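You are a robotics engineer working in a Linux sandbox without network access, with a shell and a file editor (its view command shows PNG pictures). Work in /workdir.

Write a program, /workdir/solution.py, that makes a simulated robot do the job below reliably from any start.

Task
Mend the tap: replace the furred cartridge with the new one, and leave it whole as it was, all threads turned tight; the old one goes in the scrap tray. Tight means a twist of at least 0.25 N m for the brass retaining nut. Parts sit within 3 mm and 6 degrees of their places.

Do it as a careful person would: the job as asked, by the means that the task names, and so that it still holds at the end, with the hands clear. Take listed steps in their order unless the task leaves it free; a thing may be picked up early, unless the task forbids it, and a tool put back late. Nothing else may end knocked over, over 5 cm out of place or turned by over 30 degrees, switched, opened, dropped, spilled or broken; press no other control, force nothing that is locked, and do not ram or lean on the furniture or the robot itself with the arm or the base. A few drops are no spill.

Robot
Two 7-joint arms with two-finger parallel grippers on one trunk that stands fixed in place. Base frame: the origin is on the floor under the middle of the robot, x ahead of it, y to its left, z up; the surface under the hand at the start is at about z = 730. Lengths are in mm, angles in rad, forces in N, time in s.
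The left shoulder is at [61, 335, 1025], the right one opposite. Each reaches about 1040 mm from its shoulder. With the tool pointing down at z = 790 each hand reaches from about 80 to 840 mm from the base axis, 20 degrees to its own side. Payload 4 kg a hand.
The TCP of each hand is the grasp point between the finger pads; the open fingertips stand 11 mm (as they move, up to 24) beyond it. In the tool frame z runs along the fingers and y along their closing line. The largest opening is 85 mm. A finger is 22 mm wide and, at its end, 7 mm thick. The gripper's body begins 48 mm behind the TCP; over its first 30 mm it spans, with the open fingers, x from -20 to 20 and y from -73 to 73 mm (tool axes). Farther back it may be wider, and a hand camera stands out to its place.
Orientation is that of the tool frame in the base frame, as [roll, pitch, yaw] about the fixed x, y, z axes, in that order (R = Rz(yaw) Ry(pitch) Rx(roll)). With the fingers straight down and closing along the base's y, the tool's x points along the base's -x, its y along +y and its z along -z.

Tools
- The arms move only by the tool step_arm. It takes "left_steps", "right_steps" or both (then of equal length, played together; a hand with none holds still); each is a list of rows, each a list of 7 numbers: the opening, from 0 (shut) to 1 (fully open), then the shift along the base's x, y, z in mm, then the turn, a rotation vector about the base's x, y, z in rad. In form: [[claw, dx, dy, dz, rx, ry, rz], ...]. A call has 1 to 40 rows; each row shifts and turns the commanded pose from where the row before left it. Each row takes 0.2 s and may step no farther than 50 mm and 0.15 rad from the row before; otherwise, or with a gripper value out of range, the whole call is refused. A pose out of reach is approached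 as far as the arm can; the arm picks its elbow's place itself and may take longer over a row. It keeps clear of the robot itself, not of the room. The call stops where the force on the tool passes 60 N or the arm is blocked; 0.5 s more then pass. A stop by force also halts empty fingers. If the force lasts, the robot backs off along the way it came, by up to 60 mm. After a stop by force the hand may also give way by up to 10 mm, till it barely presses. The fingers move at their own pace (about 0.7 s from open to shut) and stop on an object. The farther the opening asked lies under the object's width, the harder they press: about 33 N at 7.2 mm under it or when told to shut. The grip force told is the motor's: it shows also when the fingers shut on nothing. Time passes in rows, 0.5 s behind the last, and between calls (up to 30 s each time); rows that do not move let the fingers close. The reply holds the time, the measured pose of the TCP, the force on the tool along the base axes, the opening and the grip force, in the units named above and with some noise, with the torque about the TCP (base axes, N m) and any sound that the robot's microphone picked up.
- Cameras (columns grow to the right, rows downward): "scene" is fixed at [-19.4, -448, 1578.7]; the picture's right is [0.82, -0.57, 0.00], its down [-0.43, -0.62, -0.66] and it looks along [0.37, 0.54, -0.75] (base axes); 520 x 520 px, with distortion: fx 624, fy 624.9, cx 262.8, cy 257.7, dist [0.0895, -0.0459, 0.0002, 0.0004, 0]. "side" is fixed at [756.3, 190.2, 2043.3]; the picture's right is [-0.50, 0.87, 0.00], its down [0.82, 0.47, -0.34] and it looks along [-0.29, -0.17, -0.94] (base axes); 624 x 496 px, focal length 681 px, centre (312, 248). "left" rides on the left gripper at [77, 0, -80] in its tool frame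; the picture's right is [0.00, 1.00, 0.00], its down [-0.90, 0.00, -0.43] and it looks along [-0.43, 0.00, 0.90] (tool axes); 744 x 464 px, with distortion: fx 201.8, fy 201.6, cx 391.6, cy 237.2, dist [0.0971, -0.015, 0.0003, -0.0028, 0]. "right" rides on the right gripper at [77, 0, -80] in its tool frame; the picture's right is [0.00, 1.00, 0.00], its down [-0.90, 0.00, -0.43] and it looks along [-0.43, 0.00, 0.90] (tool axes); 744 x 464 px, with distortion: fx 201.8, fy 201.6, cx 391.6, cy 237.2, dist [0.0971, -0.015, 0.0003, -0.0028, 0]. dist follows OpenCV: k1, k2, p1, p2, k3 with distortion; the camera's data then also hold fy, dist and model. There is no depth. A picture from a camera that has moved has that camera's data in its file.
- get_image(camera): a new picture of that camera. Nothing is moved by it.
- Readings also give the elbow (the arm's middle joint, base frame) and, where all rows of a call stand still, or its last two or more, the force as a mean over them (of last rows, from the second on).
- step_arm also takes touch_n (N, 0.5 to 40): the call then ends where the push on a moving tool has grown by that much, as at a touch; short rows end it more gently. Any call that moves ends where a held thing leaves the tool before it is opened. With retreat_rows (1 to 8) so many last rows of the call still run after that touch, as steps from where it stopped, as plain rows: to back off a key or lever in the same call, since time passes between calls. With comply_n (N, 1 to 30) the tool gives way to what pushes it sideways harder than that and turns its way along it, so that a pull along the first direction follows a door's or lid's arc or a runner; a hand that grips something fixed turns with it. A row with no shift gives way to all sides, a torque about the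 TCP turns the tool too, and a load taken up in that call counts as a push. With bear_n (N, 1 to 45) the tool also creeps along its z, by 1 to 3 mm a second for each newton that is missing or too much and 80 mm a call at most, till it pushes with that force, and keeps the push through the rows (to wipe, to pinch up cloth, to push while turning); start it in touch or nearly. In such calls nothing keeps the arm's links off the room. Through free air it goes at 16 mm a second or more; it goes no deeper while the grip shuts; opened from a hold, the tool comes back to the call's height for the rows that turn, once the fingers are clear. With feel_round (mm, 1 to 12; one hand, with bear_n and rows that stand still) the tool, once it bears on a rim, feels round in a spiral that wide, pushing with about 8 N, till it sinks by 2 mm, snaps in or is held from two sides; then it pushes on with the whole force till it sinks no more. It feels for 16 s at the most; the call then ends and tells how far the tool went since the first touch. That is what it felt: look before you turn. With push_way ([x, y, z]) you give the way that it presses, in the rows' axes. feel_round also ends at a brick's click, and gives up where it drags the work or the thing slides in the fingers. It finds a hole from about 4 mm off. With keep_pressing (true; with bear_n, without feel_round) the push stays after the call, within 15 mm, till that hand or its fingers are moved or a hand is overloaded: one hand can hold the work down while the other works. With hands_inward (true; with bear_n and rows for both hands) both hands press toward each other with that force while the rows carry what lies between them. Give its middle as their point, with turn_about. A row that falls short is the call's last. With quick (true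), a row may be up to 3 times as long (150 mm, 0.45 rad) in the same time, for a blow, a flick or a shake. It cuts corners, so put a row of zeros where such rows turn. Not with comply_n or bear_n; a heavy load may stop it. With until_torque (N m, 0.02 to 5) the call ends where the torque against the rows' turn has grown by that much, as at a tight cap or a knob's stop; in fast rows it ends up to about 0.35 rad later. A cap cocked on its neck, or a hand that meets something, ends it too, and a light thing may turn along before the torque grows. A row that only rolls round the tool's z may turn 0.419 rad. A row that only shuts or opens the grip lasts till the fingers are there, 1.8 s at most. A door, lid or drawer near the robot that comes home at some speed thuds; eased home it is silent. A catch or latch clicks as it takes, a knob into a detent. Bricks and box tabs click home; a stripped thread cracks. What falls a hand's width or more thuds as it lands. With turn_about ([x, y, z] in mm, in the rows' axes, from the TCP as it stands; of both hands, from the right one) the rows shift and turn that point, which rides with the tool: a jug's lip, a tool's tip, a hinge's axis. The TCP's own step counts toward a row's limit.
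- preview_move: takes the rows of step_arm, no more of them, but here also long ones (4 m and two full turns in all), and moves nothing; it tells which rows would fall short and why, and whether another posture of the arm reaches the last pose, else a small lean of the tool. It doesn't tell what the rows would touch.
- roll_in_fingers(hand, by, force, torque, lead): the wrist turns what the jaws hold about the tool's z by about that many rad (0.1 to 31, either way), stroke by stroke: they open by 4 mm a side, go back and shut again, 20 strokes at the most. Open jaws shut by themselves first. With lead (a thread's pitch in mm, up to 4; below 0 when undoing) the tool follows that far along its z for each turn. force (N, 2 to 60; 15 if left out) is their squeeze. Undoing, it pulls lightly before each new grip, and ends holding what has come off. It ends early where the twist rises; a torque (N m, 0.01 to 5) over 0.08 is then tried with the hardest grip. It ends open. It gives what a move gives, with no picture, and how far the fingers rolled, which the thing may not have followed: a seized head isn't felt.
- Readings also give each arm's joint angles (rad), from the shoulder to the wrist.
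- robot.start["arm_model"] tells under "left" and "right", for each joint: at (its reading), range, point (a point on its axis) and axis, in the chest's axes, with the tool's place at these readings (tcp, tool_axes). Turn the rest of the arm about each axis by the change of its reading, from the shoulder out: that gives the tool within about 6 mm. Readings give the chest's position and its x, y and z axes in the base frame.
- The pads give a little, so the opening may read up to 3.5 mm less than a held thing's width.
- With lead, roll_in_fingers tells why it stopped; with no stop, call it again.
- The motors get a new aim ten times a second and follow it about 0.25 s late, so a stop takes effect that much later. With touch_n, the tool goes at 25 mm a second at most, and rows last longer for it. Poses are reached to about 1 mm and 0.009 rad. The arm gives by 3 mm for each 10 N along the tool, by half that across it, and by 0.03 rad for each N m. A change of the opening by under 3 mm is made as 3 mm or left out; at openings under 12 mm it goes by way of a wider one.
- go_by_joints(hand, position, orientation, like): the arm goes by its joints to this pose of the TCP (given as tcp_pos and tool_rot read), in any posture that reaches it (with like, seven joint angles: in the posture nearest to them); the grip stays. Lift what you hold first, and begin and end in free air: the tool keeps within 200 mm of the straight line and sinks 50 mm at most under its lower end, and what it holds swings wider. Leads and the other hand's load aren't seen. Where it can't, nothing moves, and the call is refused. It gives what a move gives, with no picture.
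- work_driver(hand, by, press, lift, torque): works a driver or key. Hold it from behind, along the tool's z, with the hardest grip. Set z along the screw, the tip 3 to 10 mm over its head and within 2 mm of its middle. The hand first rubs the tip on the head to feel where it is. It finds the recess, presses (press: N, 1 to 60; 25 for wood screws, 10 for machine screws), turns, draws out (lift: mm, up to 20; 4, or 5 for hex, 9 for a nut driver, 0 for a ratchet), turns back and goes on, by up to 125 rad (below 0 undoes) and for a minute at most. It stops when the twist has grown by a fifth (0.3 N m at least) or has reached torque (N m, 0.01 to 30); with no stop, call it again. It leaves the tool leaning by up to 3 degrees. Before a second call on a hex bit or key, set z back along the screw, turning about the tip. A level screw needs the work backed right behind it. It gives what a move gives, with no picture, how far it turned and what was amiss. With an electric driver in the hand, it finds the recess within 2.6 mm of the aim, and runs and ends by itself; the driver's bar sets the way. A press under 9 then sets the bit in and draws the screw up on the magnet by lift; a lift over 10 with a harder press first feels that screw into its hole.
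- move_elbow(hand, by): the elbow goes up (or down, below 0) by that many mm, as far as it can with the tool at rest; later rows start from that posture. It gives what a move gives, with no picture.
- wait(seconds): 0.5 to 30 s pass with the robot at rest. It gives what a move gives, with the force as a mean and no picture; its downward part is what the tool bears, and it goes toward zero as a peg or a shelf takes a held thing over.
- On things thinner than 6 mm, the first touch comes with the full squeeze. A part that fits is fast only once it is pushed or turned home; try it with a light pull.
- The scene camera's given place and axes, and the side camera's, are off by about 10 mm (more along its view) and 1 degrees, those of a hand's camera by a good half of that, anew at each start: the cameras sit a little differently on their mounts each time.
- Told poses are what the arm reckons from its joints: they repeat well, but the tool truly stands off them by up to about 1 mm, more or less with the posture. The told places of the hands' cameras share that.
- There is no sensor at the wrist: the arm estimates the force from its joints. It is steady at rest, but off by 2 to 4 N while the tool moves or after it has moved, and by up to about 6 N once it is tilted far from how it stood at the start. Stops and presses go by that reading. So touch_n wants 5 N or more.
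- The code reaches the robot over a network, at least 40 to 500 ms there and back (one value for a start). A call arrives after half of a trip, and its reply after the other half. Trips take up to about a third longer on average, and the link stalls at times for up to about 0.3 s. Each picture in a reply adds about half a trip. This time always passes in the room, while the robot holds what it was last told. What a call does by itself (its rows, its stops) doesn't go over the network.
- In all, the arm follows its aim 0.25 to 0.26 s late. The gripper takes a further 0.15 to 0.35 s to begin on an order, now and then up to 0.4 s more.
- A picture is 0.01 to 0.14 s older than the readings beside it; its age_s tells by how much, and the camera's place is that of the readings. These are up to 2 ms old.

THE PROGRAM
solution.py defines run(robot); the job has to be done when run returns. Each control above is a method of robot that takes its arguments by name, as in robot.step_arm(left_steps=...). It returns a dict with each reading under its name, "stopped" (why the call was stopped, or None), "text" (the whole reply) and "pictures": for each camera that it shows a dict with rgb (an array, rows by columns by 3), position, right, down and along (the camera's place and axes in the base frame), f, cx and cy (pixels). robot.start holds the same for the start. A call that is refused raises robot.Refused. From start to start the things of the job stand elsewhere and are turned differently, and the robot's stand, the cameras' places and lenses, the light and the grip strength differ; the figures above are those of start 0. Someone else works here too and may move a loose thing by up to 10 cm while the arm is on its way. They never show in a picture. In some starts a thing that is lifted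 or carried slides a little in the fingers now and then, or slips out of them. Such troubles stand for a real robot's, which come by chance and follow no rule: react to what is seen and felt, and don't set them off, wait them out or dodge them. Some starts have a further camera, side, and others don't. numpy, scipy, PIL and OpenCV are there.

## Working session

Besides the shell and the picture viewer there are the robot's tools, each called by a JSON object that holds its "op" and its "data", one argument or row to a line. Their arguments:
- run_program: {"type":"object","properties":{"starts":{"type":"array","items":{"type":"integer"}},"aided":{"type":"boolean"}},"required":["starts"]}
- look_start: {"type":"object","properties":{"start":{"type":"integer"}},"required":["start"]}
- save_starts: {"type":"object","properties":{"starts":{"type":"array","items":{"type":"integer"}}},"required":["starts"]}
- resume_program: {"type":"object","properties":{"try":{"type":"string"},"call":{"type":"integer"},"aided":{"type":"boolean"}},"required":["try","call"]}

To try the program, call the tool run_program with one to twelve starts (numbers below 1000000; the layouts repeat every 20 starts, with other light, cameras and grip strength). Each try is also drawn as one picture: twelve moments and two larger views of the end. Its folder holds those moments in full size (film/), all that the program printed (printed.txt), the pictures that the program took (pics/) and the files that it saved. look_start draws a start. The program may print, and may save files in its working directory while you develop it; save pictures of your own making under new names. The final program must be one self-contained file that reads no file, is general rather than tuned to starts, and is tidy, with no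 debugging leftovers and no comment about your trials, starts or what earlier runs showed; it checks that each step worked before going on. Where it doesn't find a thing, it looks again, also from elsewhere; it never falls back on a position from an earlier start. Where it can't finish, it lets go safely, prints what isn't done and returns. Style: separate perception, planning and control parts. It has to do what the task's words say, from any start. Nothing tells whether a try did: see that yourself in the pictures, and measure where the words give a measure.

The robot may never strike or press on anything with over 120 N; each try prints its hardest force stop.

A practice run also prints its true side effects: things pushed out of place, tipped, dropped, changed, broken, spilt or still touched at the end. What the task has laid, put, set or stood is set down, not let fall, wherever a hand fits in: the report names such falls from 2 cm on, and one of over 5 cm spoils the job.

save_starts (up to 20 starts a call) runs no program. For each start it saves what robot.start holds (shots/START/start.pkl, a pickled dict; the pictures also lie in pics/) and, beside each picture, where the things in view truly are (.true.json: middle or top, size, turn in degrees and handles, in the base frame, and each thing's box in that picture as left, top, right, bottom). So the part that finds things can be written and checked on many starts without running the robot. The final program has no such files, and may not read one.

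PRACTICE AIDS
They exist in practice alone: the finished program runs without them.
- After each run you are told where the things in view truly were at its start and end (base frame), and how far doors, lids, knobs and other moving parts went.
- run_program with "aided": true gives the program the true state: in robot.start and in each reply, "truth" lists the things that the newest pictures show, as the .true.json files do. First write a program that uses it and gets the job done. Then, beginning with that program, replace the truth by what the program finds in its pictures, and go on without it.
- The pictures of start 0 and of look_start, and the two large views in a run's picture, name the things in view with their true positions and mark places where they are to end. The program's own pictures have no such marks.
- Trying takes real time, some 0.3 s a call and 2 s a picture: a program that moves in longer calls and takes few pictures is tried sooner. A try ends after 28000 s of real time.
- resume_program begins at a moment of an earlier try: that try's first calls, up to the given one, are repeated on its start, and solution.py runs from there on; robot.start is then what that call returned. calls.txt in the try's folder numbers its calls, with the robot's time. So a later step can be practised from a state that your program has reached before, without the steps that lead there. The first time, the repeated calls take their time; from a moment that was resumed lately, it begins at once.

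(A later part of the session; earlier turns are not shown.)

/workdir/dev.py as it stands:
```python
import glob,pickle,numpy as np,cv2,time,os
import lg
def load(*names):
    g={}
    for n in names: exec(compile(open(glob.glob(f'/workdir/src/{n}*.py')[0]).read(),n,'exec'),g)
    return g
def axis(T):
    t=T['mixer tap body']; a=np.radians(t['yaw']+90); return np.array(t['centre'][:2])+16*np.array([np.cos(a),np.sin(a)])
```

```bash
cd /workdir; cat src/p0_head.py src/p1_camera.py src/p2_shapes.py src/p3_fit.py
```

```text
import copy
import itertools
from dataclasses import dataclass

import cv2
import numpy as np
from scipy.spatial.transform import Rotation

UP = np.array([0.0, 0.0, 1.0])
OPEN = 85.0
FLIP = np.diag([1.0, -1.0, -1.0])


def turn(vector):
    """Rotation matrix (or matrices) of a rotation vector (or vectors)."""
    return Rotation.from_rotvec(np.asarray(vector, float)).as_matrix()


def turn_between(old, new):
    return Rotation.from_matrix(new @ old.T).as_rotvec()


def wrap(angle):
    return (angle + np.pi) % (2 * np.pi) - np.pi


def heading(vector):
    return np.arctan2(vector[1], vector[0])


def level(angle):
    """The level unit vector with that heading."""
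    return np.array([np.cos(angle), np.sin(angle), 0.0])


class Pose:
    """A frame: its origin and, as columns, its axes."""

    def __init__(self, pos=(0, 0, 0), rot=np.eye(3)):
        self.pos, self.rot = np.array(pos, float), rot

    def __matmul__(self, inner):
        return Pose(self.outward(inner.pos), self.rot @ inner.rot)

    def inverse(self):
        return Pose(-self.pos @ self.rot, self.rot.T)

    def outward(self, points):
        return points @ self.rot.T + self.pos

    def inward(self, points):
        return (points - self.pos) @ self.rot

    def shifted(self, shift):
        return Pose(self.pos + shift, self.rot)

    def raised(self, height):
        return self.shifted(UP * height)


def attitude(yaw, swing=np.zeros(3)):
    """Tool axes: fingers down, camera toward `yaw`, and all that swung about a level axis."""
    return turn(swing) @ turn(UP * yaw) @ FLIP


def yaw_and_swing(rot):
    """The inverse of `attitude`."""
    swing = np.cross(-UP, rot[:, 2])
    swing *= np.arccos(np.clip(-rot[2, 2], -1, 1)) / max(np.linalg.norm(swing), 1e-9)
    return heading(turn(-swing) @ rot[:, 0]), swing
# Brightness, red against green and blue against green (logarithms, the table's wood being 0): mean, spread.
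COLOURS = {
    "wood": ((0.0, 0.0, 0.0), (0.6, 0.07, 0.07)),
    "board": ((0.25, -0.03, -0.11), (0.25, 0.04, 0.05)),
    "grey": ((0.3, -0.22, 0.22), (0.7, 0.08, 0.08)),
    "black": ((-1.3, -0.18, 0.18), (0.45, 0.14, 0.14)),
    "red": ((-1.0, 0.65, 0.12), (0.7, 0.25, 0.15)),
    "blue": ((-0.5, -0.5, 0.58), (0.7, 0.16, 0.18)),
    "brass": ((-0.2, 0.05, -0.6), (0.9, 0.2, 0.25)),
    "olive": ((-0.5, -0.11, -0.08), (0.5, 0.06, 0.08)),
}


class View:
    """One picture with its lens, the camera's pose, the table's colour in it and what hides part of it."""

    def __init__(self, picture, camera, wood=None, cover=()):
        self.camera, self.eye, self.wood, self.cover = camera, camera.pos, wood, list(cover)
        self.rgb, self.layers = picture["rgb"].astype(np.float32), {}
        self.focal = np.array([picture["f"], picture.get("fy", picture["f"])])
        self.centre = np.array([picture["cx"], picture["cy"]])
        self.dist = np.array(picture.get("dist", np.zeros(5)), float)

    def project(self, points):
        """Pixels (column, row) of points; what is out of sight lands far outside."""
        inner = self.camera.inward(points)
        depth = np.maximum(inner[..., 2], 1e-3)
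        x, y = inner[..., 0] / depth, inner[..., 1] / depth
        r2 = x * x + y * y
        k1, k2, p1, p2, k3 = self.dist
        gain = 1 + r2 * (k1 + r2 * (k2 + r2 * k3))
        u = x * gain + 2 * p1 * x * y + p2 * (r2 + 2 * x * x)
        v = y * gain + 2 * p2 * x * y + p1 * (r2 + 2 * y * y)
        pixels = np.stack([u, v], -1) * self.focal + self.centre
        pixels[r2 > 4.5] = -1e4
        return pixels

    def shows(self, points, cover):
        """Which points lie in the picture and behind none of those bodies."""
        pixels = self.project(points)
        seen = np.all((pixels > 0) & (pixels < np.array(self.rgb.shape[1::-1]) - 1), -1)
        way = np.linalg.norm(self.eye - points, axis=-1)
        rays, gone = (self.eye - points) / way[..., None], np.ones_like(way)
        while np.any(busy := seen & (gone < way - 25)):
            free = distance(points[busy] + rays[busy] * gone[busy, None], cover + self.cover)
            seen[busy] = free > -0.3
            gone[busy] += np.maximum(free, 0.7 + 0.1 * gone[busy])
        return seen

    def layer(self, kind, blur=0.0):
        """A picture of how well each pixel has a colour, is "speckled", or lies on "edges" (by doubled angle)."""
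        if (kind, blur) in self.layers:
            return self.layers[kind, blur]
        if blur:
            layer = smooth(self.layer(kind), blur)
        elif kind in COLOURS:
            tones = np.log((smooth(self.rgb, 0.6) + 6) / (self.wood + 6))
            mean, spread = COLOURS[kind]
            off = (tones @ np.array([[0, 1, 0], [1, -1, -1], [0, 0, 1]]) - mean) / spread
            layer = 1 / (1 + (np.sum(off ** 2, 2) / 4) ** 2)
        else:
            tones = smooth(np.log(self.rgb + 30), 0.6)
            across, down = (cv2.Sobel(tones, -1, *way, scale=1 / 8) for way in ((1, 0), (0, 1)))
            edges = np.dstack([(across ** 2 - down ** 2).sum(2), 2 * (across * down).sum(2)])
            energy = smooth((across ** 2 + down ** 2).sum(2), 2.5)
            if kind == "edges":
                layer = edges / (2 * energy + 0.002)[..., None]
            else:
                corners = energy - np.linalg.norm(smooth(edges, 2.5), axis=2)
                layer = self.layer("grey") * corners / (corners + 0.005)
        self.layers[kind, blur] = layer.astype(np.float32)
        return self.layers[kind, blur]

    def sample(self, image, points):
        """The values of an image where a two-dimensional array of points is seen; 0 outside."""
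        return cv2.remap(image, self.project(points).astype(np.float32), None, cv2.INTER_LINEAR)


def smooth(image, blur):
    return cv2.GaussianBlur(image, (0, 0), blur)
class Lathe:
    """A solid of revolution about z. Each corner (r, z, colour) gives the colour of the face after it."""

    FINE, MARGIN = 4, 40

    def __init__(self, *corners):
        self.corners = corners
        outline = np.array([corner[:2] for corner in corners], float) + [0, self.MARGIN]
        columns, rows = ((outline.max(0) + self.MARGIN) * self.FINE).astype(int)
        inside = cv2.fillPoly(np.zeros((rows, columns), np.uint8), [np.round(outline * self.FINE).astype(np.int32)], 1)
        self.depths = (cv2.distanceTransform(1 - inside, cv2.DIST_L2, 5)
                       - cv2.distanceTransform(inside, cv2.DIST_L2, 5)) / self.FINE

    def distance(self, points):
        """From the surface, below 0 inside; no more than about MARGIN is told."""
        rows = np.clip((points[..., 2] + self.MARGIN) * self.FINE + 0.5, 0, self.depths.shape[0] - 1)
        columns = np.minimum(np.hypot(points[..., 0], points[..., 1]) * self.FINE + 0.5, self.depths.shape[1] - 1)
        return self.depths[rows.astype(int), columns.astype(int)]

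    def skin(self):
        """Points all over the surface."""
        rings = []
        for (r, z, _), (r2, z2, _) in zip(self.corners, self.corners[1:] + self.corners[:1]):
            for share in np.arange(0, 1, 12 / np.hypot(r2 - r, z2 - z)):
                rings.append(circle(r + share * (r2 - r), z + share * (z2 - z), 8))
        return np.concatenate(rings)

    def marks(self, eye):
        edges, ways, dots, colours = [], [], [], []
        bearing, away = heading(eye), np.hypot(eye[0], eye[1])
        for (r, z, colour), (r2, z2, _) in zip(self.corners, self.corners[1:] + self.corners[:1]):
            if r > 0:
                edges += [circle(r, z, 2.5)]
                ways += [np.cross(UP, edges[-1]) / r]
            if r == r2 and z2 > z and away > r:
                heights = np.arange(z + 1.5, z2 - 1, 2.5)[:, None]
                for angle in bearing + np.arccos(r / away) * np.array([-1, 1]):
                    edges += [r * level(angle) + heights * UP]
                    ways += [np.tile(UP, (len(heights), 1))]
            if colour:
                count = int((r + r2) * np.hypot(r2 - r, z2 - z) / 8) + 1
                angles, share = np.arange(count) * 2.4, np.linspace(0.25, 0.75, count)
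                radii = r + share * (r2 - r)
                dots += [np.c_[radii * np.cos(angles), radii * np.sin(angles), z + share * (z2 - z)]]
                colours += [colour] * count
        return edges, ways, dots, colours


class Block:
    """A box that spans the given ranges of x, y and z; `colour` is that of its top and bottom."""

    def __init__(self, xs, ys, zs, colour=None):
        self.low, self.high = np.sort(np.array([xs, ys, zs], float)).T
        self.colour = colour

    def distance(self, points):
        beyond = np.maximum(self.low - points, points - self.high)
        return np.linalg.norm(np.maximum(beyond, 0), axis=-1) + np.minimum(beyond.max(-1), 0)

    def skin(self):
        spans = [np.linspace(a, b, int((b - a) / 14) + 2) for a, b in zip(self.low, self.high)]
        points = np.stack(np.meshgrid(*spans), -1).reshape(-1, 3)
        return points[self.distance(points) > -0.1]

    def marks(self, eye):
        edges, ways = [], []
        for axis, corner in itertools.product(range(3), itertools.product(*zip(self.low, self.high))):
            if corner[axis] == self.low[axis]:
                along = np.arange(1.5, self.high[axis] - self.low[axis] - 1, 2.0)[:, None]
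                edges += [corner + along * np.eye(3)[axis]]
                ways += [np.tile(np.eye(3)[axis], (len(along), 1))]
        if not self.colour:
            return edges, ways, [], []
        spans = [np.linspace(a, b, int((b - a) ** 0.5) + 2)[1:-1] for a, b in zip(self.low[:2], self.high[:2])]
        dots = np.concatenate([level_grid(*spans, z).reshape(-1, 3) for z in (self.low[2], self.high[2])])
        return edges, ways, [dots], [self.colour] * len(dots)


class Wires:
    """Straight edges without a solid."""

    def __init__(self, lines):
        self.lines = lines

    def distance(self, points):
        return np.full(points.shape[:-1], np.inf)

    def skin(self):
        return self.lines.reshape(-1, 3)

    def marks(self, eye):
        edges = [np.linspace(a, b, int(np.linalg.norm(b - a) / 1.5) + 2)[1:-1] for a, b in self.lines]
        ways = [np.tile((b - a) / np.linalg.norm(b - a), (len(line), 1)) for (a, b), line in zip(self.lines, edges)]
        return edges, ways, [], []


def circle(radius, height, spacing):
    angles = np.linspace(0, 2 * np.pi, int(2 * np.pi * radius / spacing) + 1, endpoint=False)
    return np.c_[radius * np.cos(angles), radius * np.sin(angles), np.full_like(angles, height)]


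def level_grid(xs, ys, height):
    x, y = np.meshgrid(xs, ys, indexing="ij")
    return np.stack([x, y, np.full_like(x, height)], -1)


class Body:
    """Solids at a pose."""

    def __init__(self, *solids):
        self.solids, self.pose = solids, Pose()
        self.points = np.concatenate([solid.skin() for solid in solids])

    def at(self, pose):
        moved = copy.copy(self)
        moved.pose = pose
        return moved

    def distance(self, points):
        inner = self.pose.inward(points)
        return np.min([solid.distance(inner) for solid in self.solids], 0)

    def skin(self):
        return self.pose.outward(self.points)

    def middle(self):
        return self.pose.outward(self.points.mean(0))

    def marks(self, eye):
        """Points on edges with their directions, and points on faces with their colours."""
        edges, ways, dots, colours = [], [], [np.zeros((0, 3))], []
        for solid in self.solids:
            for whole, share in zip((edges, ways, dots, colours), solid.marks(self.pose.inward(eye))):
                whole += share
        return (self.pose.outward(np.concatenate(edges)), np.concatenate(ways) @ self.pose.rot.T,
                self.pose.outward(np.concatenate(dots)), np.array(colours))


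def distance(points, bodies):
    return np.min([body.distance(points) for body in bodies], 0)


def fingertip(opening):
    """How far the fingertips stand beyond the TCP."""
    return np.sqrt(56.8 ** 2 - (opening / 2 - 5.44) ** 2) - 32.04


def hand_body(opening):
    """The gripper, its camera and the wrist, in the tool frame."""
    half, tip = opening / 2, fingertip(opening)
    solids = [Block((-20, 20), (-45 - opening / 3, 45 + opening / 3), (-100, -48)),
              Block((-42, 42), (-45, 45), (-330, -75)), Block((-58, -20), (-20, 20), (-100, -58)),
              Block((35, 100), (-16, 16), (-125, -74)), Block((35, 88), (-46, 46), (-185, -140))]
    for side in (-1, 1):
        solids += [Block((-11, 11), (side * half, side * (half + 7)), (tip - 38, tip)),
                   Block((-16, 16), (side * half, side * (half + 24)), (-50, tip - 36))]
    return Body(*solids)


def finger_edges():
    """The edges of the wide open fingers that the hand's camera sees."""
    lines = np.array([[(11, 1.35, -37.5), (11, 1.35, -4)], [(11, 6.45, -37.5), (11, 6.45, -4)],
                      [(-11, 0, -37.5), (-11, 0, -4)], [(-7, 0, -0.3), (7, 0, -0.3)],
                      [(11, 1.4, -37.5), (11, 6.4, -37.5)], [(11, 0, -3.8), (11, 6.4, -3.8)],
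                      [(-11, -0.5, -37.5), (-11, 2.6, -37.5)]]) + [0, OPEN / 2, fingertip(OPEN)]
    return Body(Wires(np.r_[lines, lines * [1, -1, 1]]))
def shifts(reach, axes=np.eye(3)[:2]):
    """Freedoms of a fit: shifts along these axes, by default the level ones."""
    return [np.r_[axis * reach, 0, 0, 0] for axis in axes]


def turns(reach, axes=(UP,)):
    """Freedoms of a fit: turns about these axes, by default the upright one."""
    return [np.r_[0, 0, 0, axis * reach] for axis in axes]


def agreement(body, view, cover, changes, blur):
    """How well the picture shows the body after each small change (shift, turn about its middle).

    Returns the sums over its edge points and over its face points, each with the weight of these points.
    """
    edges, ways, dots, colours = body.marks(view.eye)
    on_edge, on_face = np.split(view.shows(np.r_[edges, dots], cover + [body]), [len(edges)])
    rots, middle = turn(changes[:, 3:]).transpose(0, 2, 1), body.middle()

    def sample(kind, points):
        return view.sample(view.layer(kind, blur), (points - middle) @ rots + (middle + changes[:, None, :3]))

    sums = np.zeros((4, len(changes)))
    if on_edge.any():
        edges, ways = edges[on_edge], ways[on_edge]
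        run = view.project(edges + ways) - view.project(edges)
        weights, angles = np.minimum(np.linalg.norm(run, axis=1), 1), 2 * np.arctan2(run[:, 1], run[:, 0])
        found = sample("edges", edges)
        sums[0] = -found[..., 0] @ (weights * np.cos(angles)) - found[..., 1] @ (weights * np.sin(angles))
        sums[1] = weights.sum()
    for colour in set(colours[on_face]):
        found = sample(colour, dots[on_face & (colours == colour)])
        sums[2] += found.sum(1)
        sums[3] += found.shape[1]
    return sums


@dataclass
class Match:
    """A body as fitted to pictures, and how well its edges and its colours agree with them."""
    body: Body
    edges: float
    colours: float

    @property
    def score(self):
        return self.edges + 0.3 * self.colours


def fit(body, views, cover, freedoms, finest=0.1):
    """Search from coarse to fine for the pose near the body's own that the pictures bear out best.

    Each freedom is the largest change that is tried at first, either way; `finest` is the last step in mm.
    """
    freedoms = np.array(freedoms)
    count = 3 if len(freedoms) < 4 else 2
    grid = np.array(list(itertools.product(np.arange(-count, count + 1) / count, repeat=len(freedoms))))
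    while True:
        changes, step = grid @ freedoms, np.linalg.norm(freedoms[:, :3], axis=1).max() / count
        sums = 0
        for view in views:
            pixels = step * view.focal[0] / np.linalg.norm(view.eye - body.middle())
            sums = sums + agreement(body, view, cover, changes, 0.7 * 2 ** max(0, round(np.log2(pixels))))
        edges, colours = sums[0] / (sums[1] + 10), sums[2] / (sums[3] + 3)
        best = np.argmax(Match(body, edges, colours).score - 1e-4 * np.sum(grid ** 2, 1))
        rot, middle = turn(changes[best, 3:]), body.middle()
        body = body.at(Pose(middle + changes[best, :3] - rot @ middle, rot) @ body.pose)
        if step < finest:
            return Match(body, edges[best], colours[best])
        freedoms = freedoms / 2
```

```bash
cd /workdir; cat src/p6_arm.py; cat fx.py shapes0.py lg.py
```

```text
class Arm:
    """One arm: its readings and its elementary moves."""

    def __init__(self, robot, hand):
        self.robot, self.hand = robot, hand
        self.side = 1 if hand == "left" else -1
        self.shoulder = np.array([60, 335 * self.side, 1025.0])
        self.claw = 85.0
        self.read(robot.start)
        self.aim = self.pose

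    def read(self, reply):
        self.reply = reply
        self.pose = Pose(reply[self.hand + "_tcp_pos"],
                         Rotation.from_euler("xyz", reply[self.hand + "_tool_rot"]).as_matrix())
        self.opening = reply[self.hand + "_opening"]
        self.force = np.array(reply[self.hand + "_ft_force"], float)
        self.twist = reply[self.hand + "_wrist_torque"][2]

    def bearing(self, pos):
        return heading(pos - self.shoulder)

    def sweep(self, start, end, pace=45.0):
        """Poses in steps that a row can make, from start to end, without winding the wrist up."""
        (yaw, swing), (yaw2, swing2) = yaw_and_swing(start.rot), yaw_and_swing(end.rot)
        yaw = self.bearing(start.pos) + wrap(yaw - self.bearing(start.pos))
        yaw2 = self.bearing(end.pos) + wrap(yaw2 - self.bearing(end.pos))
        tilt = np.linalg.norm(swing2 - swing)
        count = int(max(np.linalg.norm(end.pos - start.pos) / pace, (abs(yaw2 - yaw) + tilt) / 0.14)) + 1
        return [Pose(start.pos + share * (end.pos - start.pos),
                     attitude(yaw + share * (yaw2 - yaw), swing + share * (swing2 - swing)))
                for share in np.arange(1, count + 1) / count]

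    def rows(self, poses):
        return {self.hand + "_steps": [
            [self.claw / 85, *map(float, new.pos - old.pos), *map(float, turn_between(old.rot, new.rot))]
            for old, new in zip([self.aim] + poses, poses)]}

    def step(self, poses, **limits):
        """Play these poses as rows; False where the call was stopped."""
        for first in range(0, len(poses), 40):
            batch = poses[first:first + 40]
            self.read(self.robot.step_arm(**self.rows(batch), **limits))
            miss = self.pose.pos - batch[-1].pos
            if self.reply["stopped"] or np.linalg.norm(miss) > 2:
                self.aim = self.pose
            else:
                self.aim = Pose(batch[-1].pos + 0.4 * miss, self.pose.rot)
            if self.reply["stopped"]:
                return False
        return True

    def move(self, *poses, pace=45.0, **limits):
        legs = zip((self.aim,) + poses, poses)
        return self.step([pose for start, end in legs for pose in self.sweep(start, end, pace)], **limits)

    def shift(self, by, pace=45.0, **limits):
        return self.move(self.aim.shifted(by), pace=pace, **limits)

    def roll(self, angle, rise=0.0, **limits):
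        """Turn about the tool's z, anticlockwise as seen from above."""
        count = int(abs(angle) / 0.4) + 1
        return self.step([Pose(self.aim.pos + UP * rise * share, self.aim.rot @ turn(-UP * angle * share))
                          for share in np.arange(1, count + 1) / count], **limits)

    def grip(self, opening):
        self.claw = opening
        self.step([self.aim])

    def give(self, force):
        """The shift of the aim that makes the springy arm push with this force."""
        along = self.pose.rot[:, 2]
        return 0.15 * (force + along * (force @ along))

    def go_by_joints(self, pos, yaw=0.0):
        """To a pose with the fingers down, in the posture that has the elbow up and the wrist unwound."""
        bearing = self.bearing(pos)
        like = [-self.side * bearing, 0.4, 0, 1.5, 0, 1.25, self.side * wrap(bearing - yaw)]
        self.read(self.robot.go_by_joints(hand=self.hand, position=[float(v) for v in pos],
                                          orientation=[np.pi, 0.0, float(yaw)], like=[float(v) for v in like]))
        self.aim = self.pose
from dev import *
globals().update(load('p0','p1','p2','p3')); exec(open('/workdir/shapes0.py').read())
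NOM=Pose([76.6,0,-79.8],np.array([[0,1,0],[-0.9025,0,-0.4307],[-0.4307,0,0.9025]]).T)
def calib(pics):
    V=[View(p,NOM) for p in pics]; A=NOM.rot.T
    m=fit(finger_edges(),V,[],shifts(18,A),.5); m=fit(m.body,V,[],shifts(1.2,A)+turns(.03,A),.04)
    return m.body.pose.inverse()@NOM,m.edges
try: M=pickle.load(open('/workdir/mounts2.pkl','rb'))
except Exception: M={}
def views(run):
    P=[p for p in lg.pics(run) if p['cam'] in('left','right')]; W={}; T={}
    for p in P:
        if (run,p['cam']) not in M:
            C=[q for q in P if q['tag'] in('cal','ready') and q['cam']==p['cam']]
            m,e=calib([C[i]['pic'] for i in (0,5)]); print(run,p['cam'],e); M[run,p['cam']]=(m.pos,m.rot); pickle.dump(M,open('/workdir/mounts2.pkl','wb'))
        H=hand_of(p); v=View(p['pic'],H.pose@Pose(*M[run,p['cam']]),None,[H])
        if p['cam'] not in W:
            g=level_grid(np.arange(330,600,8.),np.arange(-450,450,8.),730)
            W[p['cam']]=np.median(v.sample(v.rgb,g)[v.shows(g,[])],0)
        v.wood=W[p['cam']]; p['view']=v; T.update(p['truth']); p['T']=dict(T)
    return P
def overlay(v,body,cover=[],half=48,sc=4,txt='',dots=True):
    e=body.marks(v.eye)[0]; px=v.project(e[v.shows(e,cover+[body])])
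    c=np.round(v.project(body.middle()[None])[0]).astype(int).clip(-50,700)
    big=cv2.copyMakeBorder(v.rgb.astype(np.uint8),400,400,400,400,0)
    im=cv2.resize(big[c[1]-half+400:c[1]+half+400,c[0]-half+400:c[0]+half+400],None,fx=sc,fy=sc,interpolation=cv2.INTER_CUBIC)
    if dots:
        for q in (px-c+half+.5)*sc: 
            q=np.round(q-.5).astype(int)
            if 0<=q.min() and q.max()<len(im)-1: im[q[1]:q[1]+1+(sc>2),q[0]:q[0]+1+(sc>2)]=(0,255,0)
    cv2.putText(im,txt,(3,13),0,0.45,(255,255,0),1); return im
def lathe(z,*c): return Lathe(*[(r,h+z,k) for r,h,k in c])
def mk(n,p):
    if n=='lever': return Body(Lathe((5,0,None),(p[0],0,None),(p[0],p[1],'grey'),(p[2],p[3],'grey'),(0,p[3],None),(0,14,None),(5,14,None)),Block((-p[4],-15),(-p[5],p[5]),(p[6],p[7]),'grey'))
    if n=='dome': return Body(Lathe((p[6],0,None),(p[0],0,None),(p[0],p[1],'grey'),(p[2],p[3],'grey'),(p[4],p[5],None),(p[4],p[5]-2,None),(p[2]-1.5,p[3]-2,None),(p[6],p[1]-1,None)))
    if n in('red','black'): return Body(Lathe((p[0],0,n),(p[1],0,n),(p[1],p[2],n),(p[0],p[2],n)))
    if n=='nut': return Body(Lathe((22.5,0,'brass'),(p[0],0,'brass'),(p[0],p[1],'brass'),(p[2],p[1],None),(p[2],p[3],'brass'),(22.5,p[3],'brass')))
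    if n=='cart': return Body(Lathe((0,0,'blue'),(p[0],0,'blue'),(p[0],p[1],'blue'),(p[2],p[1],'grey'),(p[2],p[3],'grey'),(p[4],p[3],'brass'),(p[4],p[5],'brass'),(0,p[5],None)))
    if n=='old': return Body(Lathe(*[(r,z,'olive') for r,z in((0,0),(p[0],0),(p[0],p[1]),(p[2],p[1]),(p[2],p[3]),(p[4],p[3]),(p[4],p[5]),(0,p[5]))]))
    if n=='tap': return Body(Block((-p[0],p[0]),(-p[0],p[0]),(0,p[1]),'speckled'),Lathe((0,20,None),(p[2],20,None),(p[2],p[3],'grey'),(p[4],p[3],None),(p[4],p[5],'brass'),(p[6],p[5],None),(p[6],72,None),(0,72,None)),Block((-p[7],-25),(-p[8],p[8]),(68,p[9]),'grey'))
    if n=='tray': return Body(Block((-p[0]+p[3],p[0]-p[3]),(-p[1]+p[3],p[1]-p[3]),(0,4),'grey'),*[Block((s*(p[0]-p[3]),s*p[0]),(-p[1],p[1]),(0,p[2])) for s in(-1,1)],*[Block((-p[0],p[0]),(s*(p[1]-p[3]),s*p[1]),(0,p[2])) for s in(-1,1)])
    if n=='board': return Body(Block((-p[0],p[0]),(-p[0],p[0]),(0,p[1]),'board'))
DIM={'lever':('chrome tap lever',[18.5,19.5,16,23.5,82,8.7,17.5,24]),'dome':('chrome dome cover',[29,32,24.5,39,13,45,27]),'red':('red limiter ring',[11.5,16,9]),'black':('black pressure ring',[11.75,17.3,7.5]),'nut':('brass retaining nut',[25,24.5,11.75,21]),'cart':('new cartridge',[17.5,36.5,11,59.5,4.5,79]),'old':('furred cartridge',[17.5,36.5,11,59.5,4.5,79]),
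 'tap':('mixer tap body',[74.5,20,29,92,22,105,18.5,107,13,82]),'tray':('scrap tray',[65,55,28,3]),'board':('spares board',[50,8])}
SH={n:mk(k,p) for k,(n,p) in DIM.items()}
def tpose(t):
    n=t['name']; c=np.array(t['centre']); a=np.radians(t['yaw']+90)
    if t['tilt']>3: return None
    off={'chrome tap lever':31.3,'mixer tap body':16}.get(n,0)
    if n in('scrap tray','spares board'): a-=np.pi/2
    return Pose(np.r_[c[:2]+off*level(a)[:2],t['foot_top_z'][0]],turn(UP*a))
def hand_of(p):
    r=p['reading']; h=p['cam']
    return hand_body(r[h+'_opening']).at(Pose(r[h+'_tcp_pos'],Rotation.from_euler('xyz',r[h+'_tool_rot']).as_matrix()))
import pickle,numpy as np,cv2
def pics(run):
    L=pickle.load(open(f'/workdir/runs/{run}/log.pkl','rb'))
    out=[]
    for tag,r in L:
        if tag.startswith('pic '):
            cam=list(r['pictures'])[0]
            out.append(dict(tag=tag[4:],cam=cam,pic=r['pictures'][cam],reading=r.get('reading'),truth={t['name']:t for t in r.get('truth') or [] if 'centre' in t},r=r))
    return out
def sheet(ims,nc,path='/workdir/view/a.png',tags=None,sc=1):
    ims=[cv2.resize(np.ascontiguousarray(i),None,fx=sc,fy=sc,interpolation=cv2.INTER_CUBIC) for i in ims]
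    if tags:
        for i,t in zip(ims,tags): cv2.putText(i,t,(3,13),0,0.45,(255,255,0),1)
    while len(ims)%nc: ims.append(ims[0]*0)
    cv2.imwrite(path,np.vstack([np.hstack(ims[i:i+nc]) for i in range(0,len(ims),nc)])[:,:,::-1])
```

```bash
cd /workdir; cat dev.py; cat exp3_body.py; echo ------; cat aided3.py; cat t6.py
```

```text
import glob,pickle,numpy as np,cv2,time,os
import lg
def load(*names):
    g={}
    for n in names: exec(compile(open(glob.glob(f'/workdir/src/{n}*.py')[0]).read(),n,'exec'),g)
    return g
def axis(T):
    t=T['mixer tap body']; a=np.radians(t['yaw']+90); return np.array(t['centre'][:2])+16*np.array([np.cos(a),np.sin(a)])
import pickle
LOG=[]; T={}
class Spy:
    def __init__(s,robot): s.r=robot; s.start=robot.start; s.Refused=robot.Refused; s.tag=''; s.last=robot.start; s.note(robot.start,'start')
    def note(s,r,tag):
        for t in r.get('truth') or []:
            if 'centre' in t: T[t['name']]=t
        LOG.append((tag,{k:v for k,v in r.items() if k!='text'}))
    def __getattr__(s,n):
        def f(**kw):
            r=dict(getattr(s.r,n)(**kw))
            if n=='get_image': r['reading']={k:v for k,v in s.last.items() if k!='pictures'}; s.note(r,'pic '+s.tag)
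            elif n!='preview_move': s.last=r; s.note(r,s.tag)
            return r
        return f
OUT=[]
def P(*a): OUT.append(' '.join(str(x) for x in a))
def c(n): return np.array(T[n]['centre'],float)
def axis():
    t=T['mixer tap body']; a=np.radians(t['yaw']+90); return np.array([*t['centre'][:2],0])+16*level(a)
def show(n): t=T[n]; return (n[-8:],t['centre'],t['yaw'],t['tilt'],t['foot_top_z'])
PT={'chrome tap lever':(868,25.5,38,60),'chrome dome cover':(822,38,58,80),'red limiter ring':(851,25.5,31,52),'brass retaining nut':(826,27,50,70),'black pressure ring':(839,25,34,55),'furred cartridge':(802,65,22,50)}
def pic(R,A,tag): R.tag=tag; R.get_image(camera=A.hand)
def job(R):
    rng=np.random.default_rng(int(abs(R.start['left_tcp_pos'][0]*10)))
    L,Rr=Arm(R,'left'),Arm(R,'right')
    for a in (Rr,L): a.go_by_joints(np.array([480,a.side*335,1080.]))
    for a in (Rr,L): pic(R,a,'ready')
    ax=axis(); A,H=sorted((L,Rr),key=lambda a:np.linalg.norm((ax-a.shoulder)[:2]))
    U=attitude(0)
    for a in (H,A):
        d=(ax-a.shoulder)*[1,1,0]; p=ax-d*max(0,1-640/np.linalg.norm(d)); az=a.bearing(p)
        for q,yaw in ((p+[0,0,1020],0),(p+[0,0,930],0),(p+[0,0,940],az+1.6),(p+[0,0,940],az-1.6),(p+[-50,a.side*110,930],0),(p+[-90,-a.side*40,930],0)):
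            a.move(Pose(q,attitude(yaw))); pic(R,a,'cal')
        if a is H: a.move(Pose([480,a.side*335,1080.],U))
    A.go_by_joints(ax+[-60,0,950]); H.go_by_joints(H.pose.pos)
    # holder
    H.claw=0; rot=attitude(0,[-H.side*0.55,0,0]); tip=ax+[-46,H.side*48,750]; tcp=tip-rot[:,2]*24.8
    H.move(Pose(tcp+[0,H.side*60,200],rot),Pose(tcp+[0,0,14],rot)); P('holder',H.hand,H.pose.pos,np.round(H.reply[H.hand+'_joint angles'],1),H.reply['stopped'])
    H.shift(-UP*20,pace=3,touch_n=6); P(' touch',H.pose.pos,H.force,H.reply['stopped'])
    H.shift(H.give(-UP*16)); P(' press',H.pose.pos,H.force,show('mixer tap body'))
    R.tag='holder'; R.get_image(camera='scene')
    spots=[ax+[x,A.side*y,0] for x,y in((0,150),(-110,130),(-170,40),(-170,170),(-180,-70))]
    for i,name in enumerate(PT):
        foot,h,w,op=PT[name]; A.claw=op; ax=axis()
        if i<2:
            lean=0.66; rot=attitude(0,[0,-lean,0]); g=Pose(ax+[0,0,(884,847)[i]]-rot[:,2]*(14,10)[i],rot)
            A.move(Pose(g.pos+[0,0,75],rot)); pic(R,A,'ontap lean '+name); A.move(g.raised(10),g,pace=25); P(name,A.pose.pos,np.round(A.reply[A.hand+'_joint angles'],1),A.reply['stopped'],'reach' in A.reply['text'])
            R.tag='both'; R.get_image(camera='scene')
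            A.grip(0); pic(R,A,'lean gripped '+name); o=''
            for k in range(14):
                A.shift(A.give(UP*8)); o+='%s@%.1f '%(np.round(A.force).astype(int),A.pose.pos[2]-g.pos[2])
                if A.reply.get('heard'): break
            P('  ',o,A.reply.get('heard'),A.opening,'holder',A.reply[H.hand+'_ft_force'],A.reply[A.hand+'_grasp_force']); P('  ',show(name),show('mixer tap body'))
            if not A.reply.get('heard'): return
            A.move(Pose(g.pos+[0,0,888-foot],rot),pace=15); pic(R,A,'lean lifted '+name); P('  ',show(name))
            if i==1:
                H.read(A.reply); H.aim=H.pose; H.shift(UP*20); H.move(Pose(H.aim.pos+[0,H.side*60,200],H.aim.rot),Pose([420,H.side*400,1080.],U))
        else:
            A.move(Pose([*A.aim.pos[:2],940],U),Pose(ax+[0,0,940],U)); pic(R,A,'ontap '+name)
            yaw=A.bearing(ax)-2.1 if 'nut' in name else 0
            g=Pose(ax+[0,0,foot+h],attitude(yaw)); A.move(g.raised(40),g.raised(10),g)
            if 'nut' in name:
                for k in range(6):
                    A.grip(0); A.roll(4.2 if k<5 else 2.1,1.0 if k<5 else 0)
                    if k<5: A.grip(op); A.roll(-4.2); A.move(Pose(ax+[0,0,A.aim.pos[2]],A.aim.rot))
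            A.grip(0); A.shift(UP*(888-foot),pace=15)
        q=spots[i] if i<5 else ax+[-60,-A.side*150,0]
        A.move(Pose([*q[:2],A.aim.pos[2]+10],attitude(rng.uniform(-.5,.5),[*rng.uniform(-.25,.25,2),0]) if i>1 else attitude(0,[rng.uniform(-.4,.4),rng.uniform(-.9,0),0])))
        A.grip(op); A.step([A.aim]*5); pic(R,A,'dropped '+name); P('  drop',show(name),np.round(c(name)-q)[:2])
    A.claw=70
    A.go_by_joints(np.array([480,A.side*335,1080.]))
    for a in (A,H):
        a.move(Pose([480,a.side*335,1080.],U)); pic(R,a,'survey')
    for name in PT:
        p=c(name)
        if p[2]<700: continue
        a=min((L,Rr),key=lambda a:np.linalg.norm((p-a.shoulder)[:2])); o=L if a is Rr else Rr
        if abs(o.pose.pos[1])<300: o.move(Pose([*o.aim.pos[:2],950],U),Pose([480,o.side*335,1080.],U))
        if not 300<np.linalg.norm((p-a.shoulder)[:2])<680: continue
        a.claw=70; a.move(Pose([*a.aim.pos[:2],950],U),Pose([*p[:2],950],U)); pic(R,a,'high '+name)
        if np.linalg.norm((p-axis())[:2])>140: a.move(Pose([*p[:2],850],U)); pic(R,a,'low '+name)
def run(robot):
    import traceback
    try: job(Spy(robot))
    except Exception as e: P(traceback.format_exc())
    pickle.dump(LOG,open('log.pkl','wb')); open('out.txt','w').write('\n'.join(OUT))
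------
import numpy as np, pickle
from scipy.spatial.transform import Rotation as Rot
def turn(v): return Rot.from_rotvec(np.array(v,float)).as_matrix()
def upright(yaw): return turn([0,0,yaw])@np.diag([1.,-1,-1])
LOG=[]; T={}
def note(r,tag):
    for t in r.get('truth') or []:
        if 'centre' in t:
            n=t['name']
            if n in T and np.linalg.norm(np.array(T[n]['centre'])-t['centre'])>3 and n not in tag: print('  !!MOVED',n,T[n]['centre'],t['centre'],tag,r.get('time_s'))
            T[n]=t
    LOG.append((tag,{k:v for k,v in r.items() if k not in('text',)}))
    if r.get('heard'): print('      heard',r['heard'],tag)
class Arm:
    def __init__(s, robot, hand):
        s.robot=robot; s.hand=hand; s.r=robot.start; s.claw=1.; s.tag=''; s.sg=1 if hand=='left' else -1; s.aim=s.pos; s.held=None
    @property
    def pos(s): return np.array(s.r[s.hand+'_tcp_pos'],float)
    @property
    def R(s): return Rot.from_euler('xyz',s.r[s.hand+'_tool_rot']).as_matrix()
    @property
    def yaw(s): return np.arctan2(s.R[1,0],s.R[0,0])
    @property
    def op(s): return s.r[s.hand+'_opening']
    def b(s,tag=''):
        r=s.r;h=s.hand
        print(tag,'t=%.0f'%r['time_s'],r[h+'_tcp_pos'],'F',r[h+'_ft_force'],'Tz',r[h+'_wrist_torque'][2],'op',r[h+'_opening'],np.round(r[h+'_joint angles'],1),(r['stopped'] or '')[:70])
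    def rows(s,rows,**kw):
        s.r=s.robot.step_arm(**{s.hand+'_steps':[[float(v) for v in r] for r in rows]},**kw); note(s.r,s.tag)
        want=s.aim+np.sum(rows,0)[1:4]
        s.aim=s.pos if s.r['stopped'] or np.linalg.norm(s.pos-want)>2 else want+0.4*(s.pos-want)
        if 'out of reach' in s.r['text']: print('   REACH',[l for l in s.r['text'].split('\n') if 'reach' in l])
        if s.r['stopped'] and 'asked' not in s.r['stopped']: s.b('   STOP'); print(s.r['stopped'])
        if s.held:
            n=s.held[0]; rel=s.R.T@(c(n)-s.pos)
            if np.linalg.norm(rel-s.held[1])>1.9: print('  !!SLID',n,np.round(s.held[1],1),np.round(rel,1),T[n],s.tag); s.b('   '); s.held=(n,rel); s.pic('slid '+n)
    def by(s,d,w=(0,0,0),n=1,**kw): s.rows([[s.claw,*(np.array(d)/n),*(np.array(w)/n)]]*n,**kw)
    def go(s,*pts,R=None,step=45,**kw):
        rows=[]; p=s.aim; Rc=s.R
        for i,q in enumerate(pts):
            q=np.array(q,float); d=q-p
            w=np.zeros(3) if R is None else Rot.from_matrix(R@Rc.T).as_rotvec()
            n=max(1,int(np.ceil(max(np.linalg.norm(d)/step,np.linalg.norm(w)/0.14))))
            rows+=[[s.claw,*(d/n),*(w/n)]]*n; p=q
            if R is not None: Rc=R
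        s.rows(rows,**kw)
    def joints(s,p,yaw=0.):
        az=np.arctan2(p[1]-s.sg*335,p[0]-60)
        s.r=s.robot.go_by_joints(hand=s.hand,position=[float(v) for v in p],orientation=[np.pi,0.,float(yaw)],like=[float(v) for v in(-s.sg*az,0.4,0,1.5,0,1.25,s.sg*(az-yaw))]); note(s.r,s.tag); s.aim=s.pos
    def fine(s,q,R=None,first=10):
        q=np.array(q,float)
        s.go(q+[0,0,first],R=R,step=20); s.go(q,R=R)
    def spin(s,a,dz=0,**kw):
        s.by([0,0,dz],-a*s.R[:,2],int(np.ceil(abs(a)/0.4)),**kw)
    def grip(s,mm):
        if mm>0: s.held=None
        s.claw=min(1,mm/85.); s.by([0,0,0])
    def take(s,name):
        s.grip(0); s.held=(name,s.R.T@(c(name)-s.pos))
    def pic(s,tag,cam=None):
        r=s.robot.get_image(camera=cam or s.hand); r=dict(r); r['reading']={k:v for k,v in s.r.items() if k!='pictures'}; note(r,'pic '+tag)
def c(name): return np.array(T[name]['centre'],float)
def show(name): t=T[name]; print('      ',name,t['centre'],t['yaw'],t['tilt'])
def axis():
    t=T['mixer tap body']; a=np.radians(t['yaw']+90); return np.array(t['centre'][:2])+16*np.array([np.cos(a),np.sin(a)])
P={'chrome tap lever':(868,25.5,38,60),'chrome dome cover':(822,38,58,80),'red limiter ring':(851,25.5,31,52),'brass retaining nut':(826,27,50,70),'black pressure ring':(839,25,34,55),'furred cartridge':(802,65,22,50),'new cartridge':(802,65,22,50)}
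def hub(name):
    p=c(name)[:2]
    if 'lever' in name: a=np.radians(T[name]['yaw']+90); p=p+31.3*np.array([np.cos(a),np.sin(a)])
    return p
def spots(n):
    ax=axis(); out=[]
    obs=[(c('scrap tray')[:2],150),(c('spares board')[:2],130),(c('new cartridge')[:2],110),(ax,160),(ax-[70,0],130)]
    cand=[np.array([x,y]) for x in np.arange(ax[0]-230,ax[0]+30,10) for y in np.arange(-500,300,10)]
    cand=[p for p in cand if 330<np.hypot(p[0]-60,p[1]+335)<650 and p[0]>230]
    cand.sort(key=lambda p:np.linalg.norm(p-ax))
    for k in range(n):
        for p in cand:
            if all(np.linalg.norm(p-o)>r for o,r in obs): out.append(p); obs.append((p,85)); break
        if k==0: obs.append((p-[60,0],75))
    return out
U=upright(0)
def held(A,name):
    foot,h,w,op=P[name]
    if abs(A.op-w)>3: print('LOST',name,A.op); A.held=None; A.by([0,0,0],n=5); show(name); A.pic('lost '+name); A.pic('lost scene '+name,'scene'); show(name); return False
    return True
def setdown(A,p,z,op,name):
    A.go([*p,A.pos[2]],[*p,z+12],R=U)
    if not held(A,name): return
    A.pic('before down '+name)
    A.by([0,0,-18],n=6,touch_n=6); A.grip(op); A.go([*p,z+50]); A.pic('parked '+name); show(name)
def fetch(A,name):
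  for attempt in range(3):
    foot,h,w,op=P[name]; A.tag='fetch '+name
    if T[name]['tilt']>5:
        if 'cartridge' in name: stand(A,name)
        else: raise RuntimeError('not upright')
    p=hub(name); p0=p; A.claw=op/85
    A.go([*A.pos[:2],930],[*p,930],[*p,T[name]['foot_top_z'][0]+h+50],R=U); A.pic('before '+name); p=hub(name); z=T[name]['foot_top_z'][0]+h
    if np.linalg.norm(p-p0)>3: print('  !!MOVED',name,p0,p)
    A.go([*p,z+50]); p1=hub(name); A.fine([*p1,z])
    if np.linalg.norm(p-hub(name))>3: print('  !!MOVED late',name,p,p1,hub(name))
    A.take(name); A.pic('gripped '+name); A.go([*p,888+h]); A.pic('lifted '+name)
    if not held(A,name): continue
    ax=axis()
    A.go([*ax,888+h]); A.pic('over tap '+name)
    if held(A,name): return
def direction(name):
    a=np.radians(T[name]['yaw']); return a
def stand(A,name):
    A.tag='stand '+name; show(name)
    a=direction(name); u=np.array([np.cos(a),np.sin(a),0]); 
    p=c(name); A.claw=65/85
    A.go([*A.pos[:2],930],[*p[:2],930],[*p[:2],810],R=U); A.pic('lying '+name)
    pic=LOG[-1][1]['pictures'][A.hand]; rgb=pic['rgb'].astype(int); vv,uu=np.nonzero((rgb[...,2]>rgb[...,0]+25)&(rgb[...,2]>rgb[...,1]+10))
    d=pic['along']+pic['right']*(np.median(uu)-pic['cx'])/pic['f']+pic['down']*(np.median(vv)-pic['cy'])/pic['f']
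    blue=pic['position']+d*(755-pic['position'][2])/d[2]; p=c(name)
    best=max(range(4),key=lambda k:np.dot((p-blue)[:2],[np.cos(a+k*np.pi/2),np.sin(a+k*np.pi/2)])); a+=best*np.pi/2; print('  quarter',best,np.round(p-blue))
    u=np.array([np.cos(a),np.sin(a),0]); g=p-u*19; g[2]=755.5
    ax=axis(); obs=[(c('spares board')[:2],125),(ax,190)]
    cand=[np.array([x,y]) for x in np.arange(ax[0]-200,ax[0]+30,10) for y in np.arange(100,520,10) if 350<np.hypot(x-60,y-335)<560]
    cand=[q for q in cand if all(np.linalg.norm(q+[0,k]-o)>r for o,r in obs for k in(0,60))]
    q=min(cand,key=lambda q:np.linalg.norm(q-g[:2])); b=np.pi/2+np.arctan2(q[1]-335,q[0]-60)
    da=(b-a+np.pi)%(2*np.pi)-np.pi
    yaw=min([(a+k*np.pi+np.pi)%(2*np.pi)-np.pi for k in(0,1)],key=lambda y:max(abs(y),abs(y+da))); print('  stage',q,'yaw',yaw,'da',da)
    A.go([*g[:2],810]); A.spin(yaw); A.pic('lying2 '+name); A.go(g,R=upright(yaw),step=20); A.take(name); A.b('  top grip'); A.pic('lying gripped '+name)
    A.go(g+[0,0,25],[*q,780]); A.spin(da); A.by([0,0,-30],n=10,touch_n=6); A.b('  down'); A.grip(65); A.go([*q,840]); show(name); A.pic('staged '+name)
    u=np.array([np.cos(b),np.sin(b),0]); side=np.cross([0,0,1],u); al=np.radians(50)
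    g=c(name)-u*17; z=-u*np.sin(al)-np.array([0,0,np.cos(al)]); R0=upright(b+np.pi); 
    dy=(b+np.pi-A.yaw+np.pi)%(2*np.pi)-np.pi; want=(b+np.pi+np.pi)%(2*np.pi)-np.pi; A.spin(want-A.yaw)
    R1=turn(side*al)@R0; print(R1[:,2],z,R1[:,0])
    tcp=g-z*13; A.go(tcp-z*60,R=R1); A.b('  pre'); A.pic('tilted '+name); A.pic('tilted scene','scene'); A.go(tcp,step=15,touch_n=10); A.b('  at'); A.take(name); A.b('  grip'); A.pic('tilted grip '+name)
    A.go(tcp+[0,0,70]); R2=turn([0,0,np.pi])@turn(-side*np.pi/2)@R1
    A.spin(A.sg*np.pi); A.b('  rolled'); A.go(A.aim,R=R2); A.b('  rolled2'); show(name); A.pic('rolled '+name)
    A.go([*A.aim[:2],730+22.5+13*np.cos(np.pi/2-al)+10]); A.by([0,0,-18],n=6,touch_n=6); A.b('  stood'); A.pic('stood scene','scene'); A.grip(65); A.go(A.aim-A.R[:,2]*80); show(name)
    A.go([*A.aim[:2],930],R=upright(A.yaw)); A.b('  up'); A.joints([*q,930]); A.b('  norm')
def calviews(A):
    ax=axis(); sh=np.array([60,A.sg*335]); d=np.linalg.norm(ax-sh); p=ax if d<640 else sh+(ax-sh)*640/d
    az=np.arctan2(*(p-sh)[::-1]); A.claw=1
    A.go([*p,1020],R=U); A.pic('cal')
    A.go([*p,930]); A.pic('cal')
    A.go([*p,940],R=upright(az+1.6)); A.pic('cal')
    A.go([*p,940],R=upright(az)); A.go([*p,940],R=upright(az-1.6)); A.pic('cal')
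    A.go([*p,950],R=turn([0,-0.45,0])@U); A.pic('cal')
    A.go([*p,950],R=turn([A.sg*-0.4,0,0])@U); A.pic('cal')
    A.joints([*p,950])
def run(robot):
    try: job(robot)
    except Exception as e: print('FAILED',repr(e))
    pickle.dump(LOG,open('log.pkl','wb'))
def press(A,name,op,z):
    ax=axis(); A.go([*ax,z+8]); A.grip(op); A.by([0,0,-12],n=4,touch_n=6); tot=0
    for k in range(10):
        d=9 if k==0 else 3; tot+=d
        A.by([0,0,-d],n=2); print('%.1f@%.1f'%(A.r['right_ft_force'][2],A.pos[2]),end=' ')
        if A.r.get('heard') or A.r['right_ft_force'][2]>45: break
    print(); A.by([0,0,tot+15],n=3); show(name)
def job(robot):
    note(robot.start,'start')
    L=Arm(robot,'left'); A=Arm(robot,'right')
    for a in(A,L): a.joints([480,a.sg*335,1080])
    for a in(A,L): a.pic('ready')
    A.pic('ready','scene')
    calviews(L); name='new cartridge'
    if T[name]['tilt']>5: stand(L,name)
    L.go([*L.pos[:2],960],[400,400,1060],R=U)
    calviews(A)
    order=list(P)[:6]; sp=spots(5)
    for i,name in enumerate(order):
        foot,h,w,op=P[name]; A.tag='take '+name; print(name)
        A.claw=op/85; A.go([*A.pos[:2],930],[*axis(),930],R=U); A.pic('ontap '+name); ax=axis(); A.go([*ax,930])
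        if 'nut' in name:
            az=np.arctan2(ax[1]+335,ax[0]-60); A.spin(az-2.1)
        A.fine([*ax,foot+h])
        if 'nut' in name:
            for k in range(5):
                A.grip(0); A.spin(4.2,1.0)
                if k<4: A.grip(op); A.spin(-4.2); A.go([*ax,A.aim[2]])
            A.b('  undone'); show(name)
            h=A.pos[2]-830.5
        if i<2:
            A.grip(0)
            for k in range(10):
                A.by([0,0,2.5]); print('%.1f'%A.r['right_ft_force'][2],end=' ')
                if A.r.get('heard'): break
            print()
        A.take(name); A.pic('ontap gripped '+name)
        A.go([*ax,888+h],step=15)
        if 'nut' in name: A.go(A.aim,R=U)
        A.pic('lifted off '+name)
        if not held(A,name): continue
        setdown(A,sp[i] if i<5 else c('scrap tray')[:2],(730 if i<5 else 734)+h,op,name)
        if 'nut' in name: A.go([*A.aim[:2],930]); A.joints(A.aim); A.b('  norm')
    name='new cartridge'
    A.go([*A.pos[:2],930],[400,-400,1060])
    fetch(L,name); L.tag='put '+name
    L.fine([*axis(),906]); L.held=None; L.by([0,0,-45],n=15,touch_n=8); L.b('  in'); L.grip(55); L.by([0,0,63],n=3); L.pic('seated '+name); show(name); L.go([400,400,1060])
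    for name in order[4::-1]:
        foot,h,w,op=P[name]; print(name)
        fetch(A,name); A.tag='put '+name; ax=axis()
        if 'nut' in name: az=np.arctan2(ax[1]+335,ax[0]-60); A.spin(az+2.1); A.pic('over tap2 '+name)
        A.fine([*ax,(883 if 'lever' in name else 864)+h],first=6); A.pic('near '+name); print('  err',np.round(A.pos[:2]-ax,1))
        d=foot+h-A.pos[2]-5; A.held=None
        A.by([0,0,d],n=int(np.ceil(-d/3)),touch_n=7); A.b('  touch'); show(name)
        if 'nut' in name:
            for k in range(6):
                A.grip(0); A.by([0,0,-1])
                A.spin(-4.2,-1.0,until_torque=0.45)
                A.b('  turn')
                if A.r['stopped']: break
                A.grip(op); A.spin(4.2,1)
            for q in range(4): A.spin(-0.03); print('   tz',A.r['right_wrist_torque'][2],T[name]['yaw'],end='')
            print()
        A.grip(op)
        if 'dome' in name: press(A,name,28,868.5+24)
        if 'lever' in name: press(A,name,10,895.5+24)
        A.go([*ax,930])
        if 'nut' in name: A.joints([*ax,940])
        A.claw=.7; A.go([*ax,930],R=U); A.pic('seated '+name); show(name)
    A.go([400,-400,1060])
from fx import *
import sys
PP={s:views(f'019_start{s}') for s in (20,29,35,23)}
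for k in sys.argv[1:]:
    n,p=DIM[k]; p=np.array(p,float); G=[]
    for s,P in PP.items():
        sets=[['parked '+n,'before '+n],['seated '+n],['ontap '+n],['lifted '+n]]
        if k=='tap': sets=[['parked furred cartridge','before new cartridge'],['ontap furred cartridge'],['seated new cartridge'],['ontap black pressure ring']]
        if k in('tray','board'): sets=[['ready'],['ontap red limiter ring'],['parked furred cartridge'],['before new cartridge']]
        for tags in sets:
            for cam in('left','right'):
                Q=[q for q in P if q['tag'] in tags and q['cam']==cam and n in q['truth'] and tpose(q['truth'][n])][:1]
                if Q:
                    t=tpose(Q[0]['truth'][n]); G.append([t,[q['view'] for q in Q],[SH[j].at(tpose(u)) for j,u in Q[0]['T'].items() if j in SH and j!=n and tpose(u) and np.linalg.norm(tpose(u).pos-t.pos)<150 and ('dome' not in j or k=='lever')],t])
    def score(p):
        sh=mk(k,p); ch=np.zeros((9,6)); ch[:,0]=np.linspace(-1,1,9); tot=0
        for pose,V,B,_ in G:
            S=sum(agreement(sh.at(pose),v,B,ch,0.7) for v in V); tot+=(S[0]/(S[1]+10)).max()
        return tot/len(G)
    for it,st in enumerate((1,.5,.25)):
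        for g in G: g[0]=fit(mk(k,p).at(g[0]),g[1],g[2],shifts(1.5)+(turns(.03) if k in('lever','tap','tray','board') else [])).body.pose
        best=score(p)
        for i in range(len(p)):
            for d in(st,-st):
                moved=False
                for rep in range(3):
                    q=p.copy(); q[i]+=d; sc=score(q)
                    if sc>best+1e-3: best,p,moved=sc,q,True
                    else: break
                if moved: break
    print(k,p,round(best,3),np.round(np.mean([g[0].pos-g[3].pos for g in G],0),2),flush=True)
```

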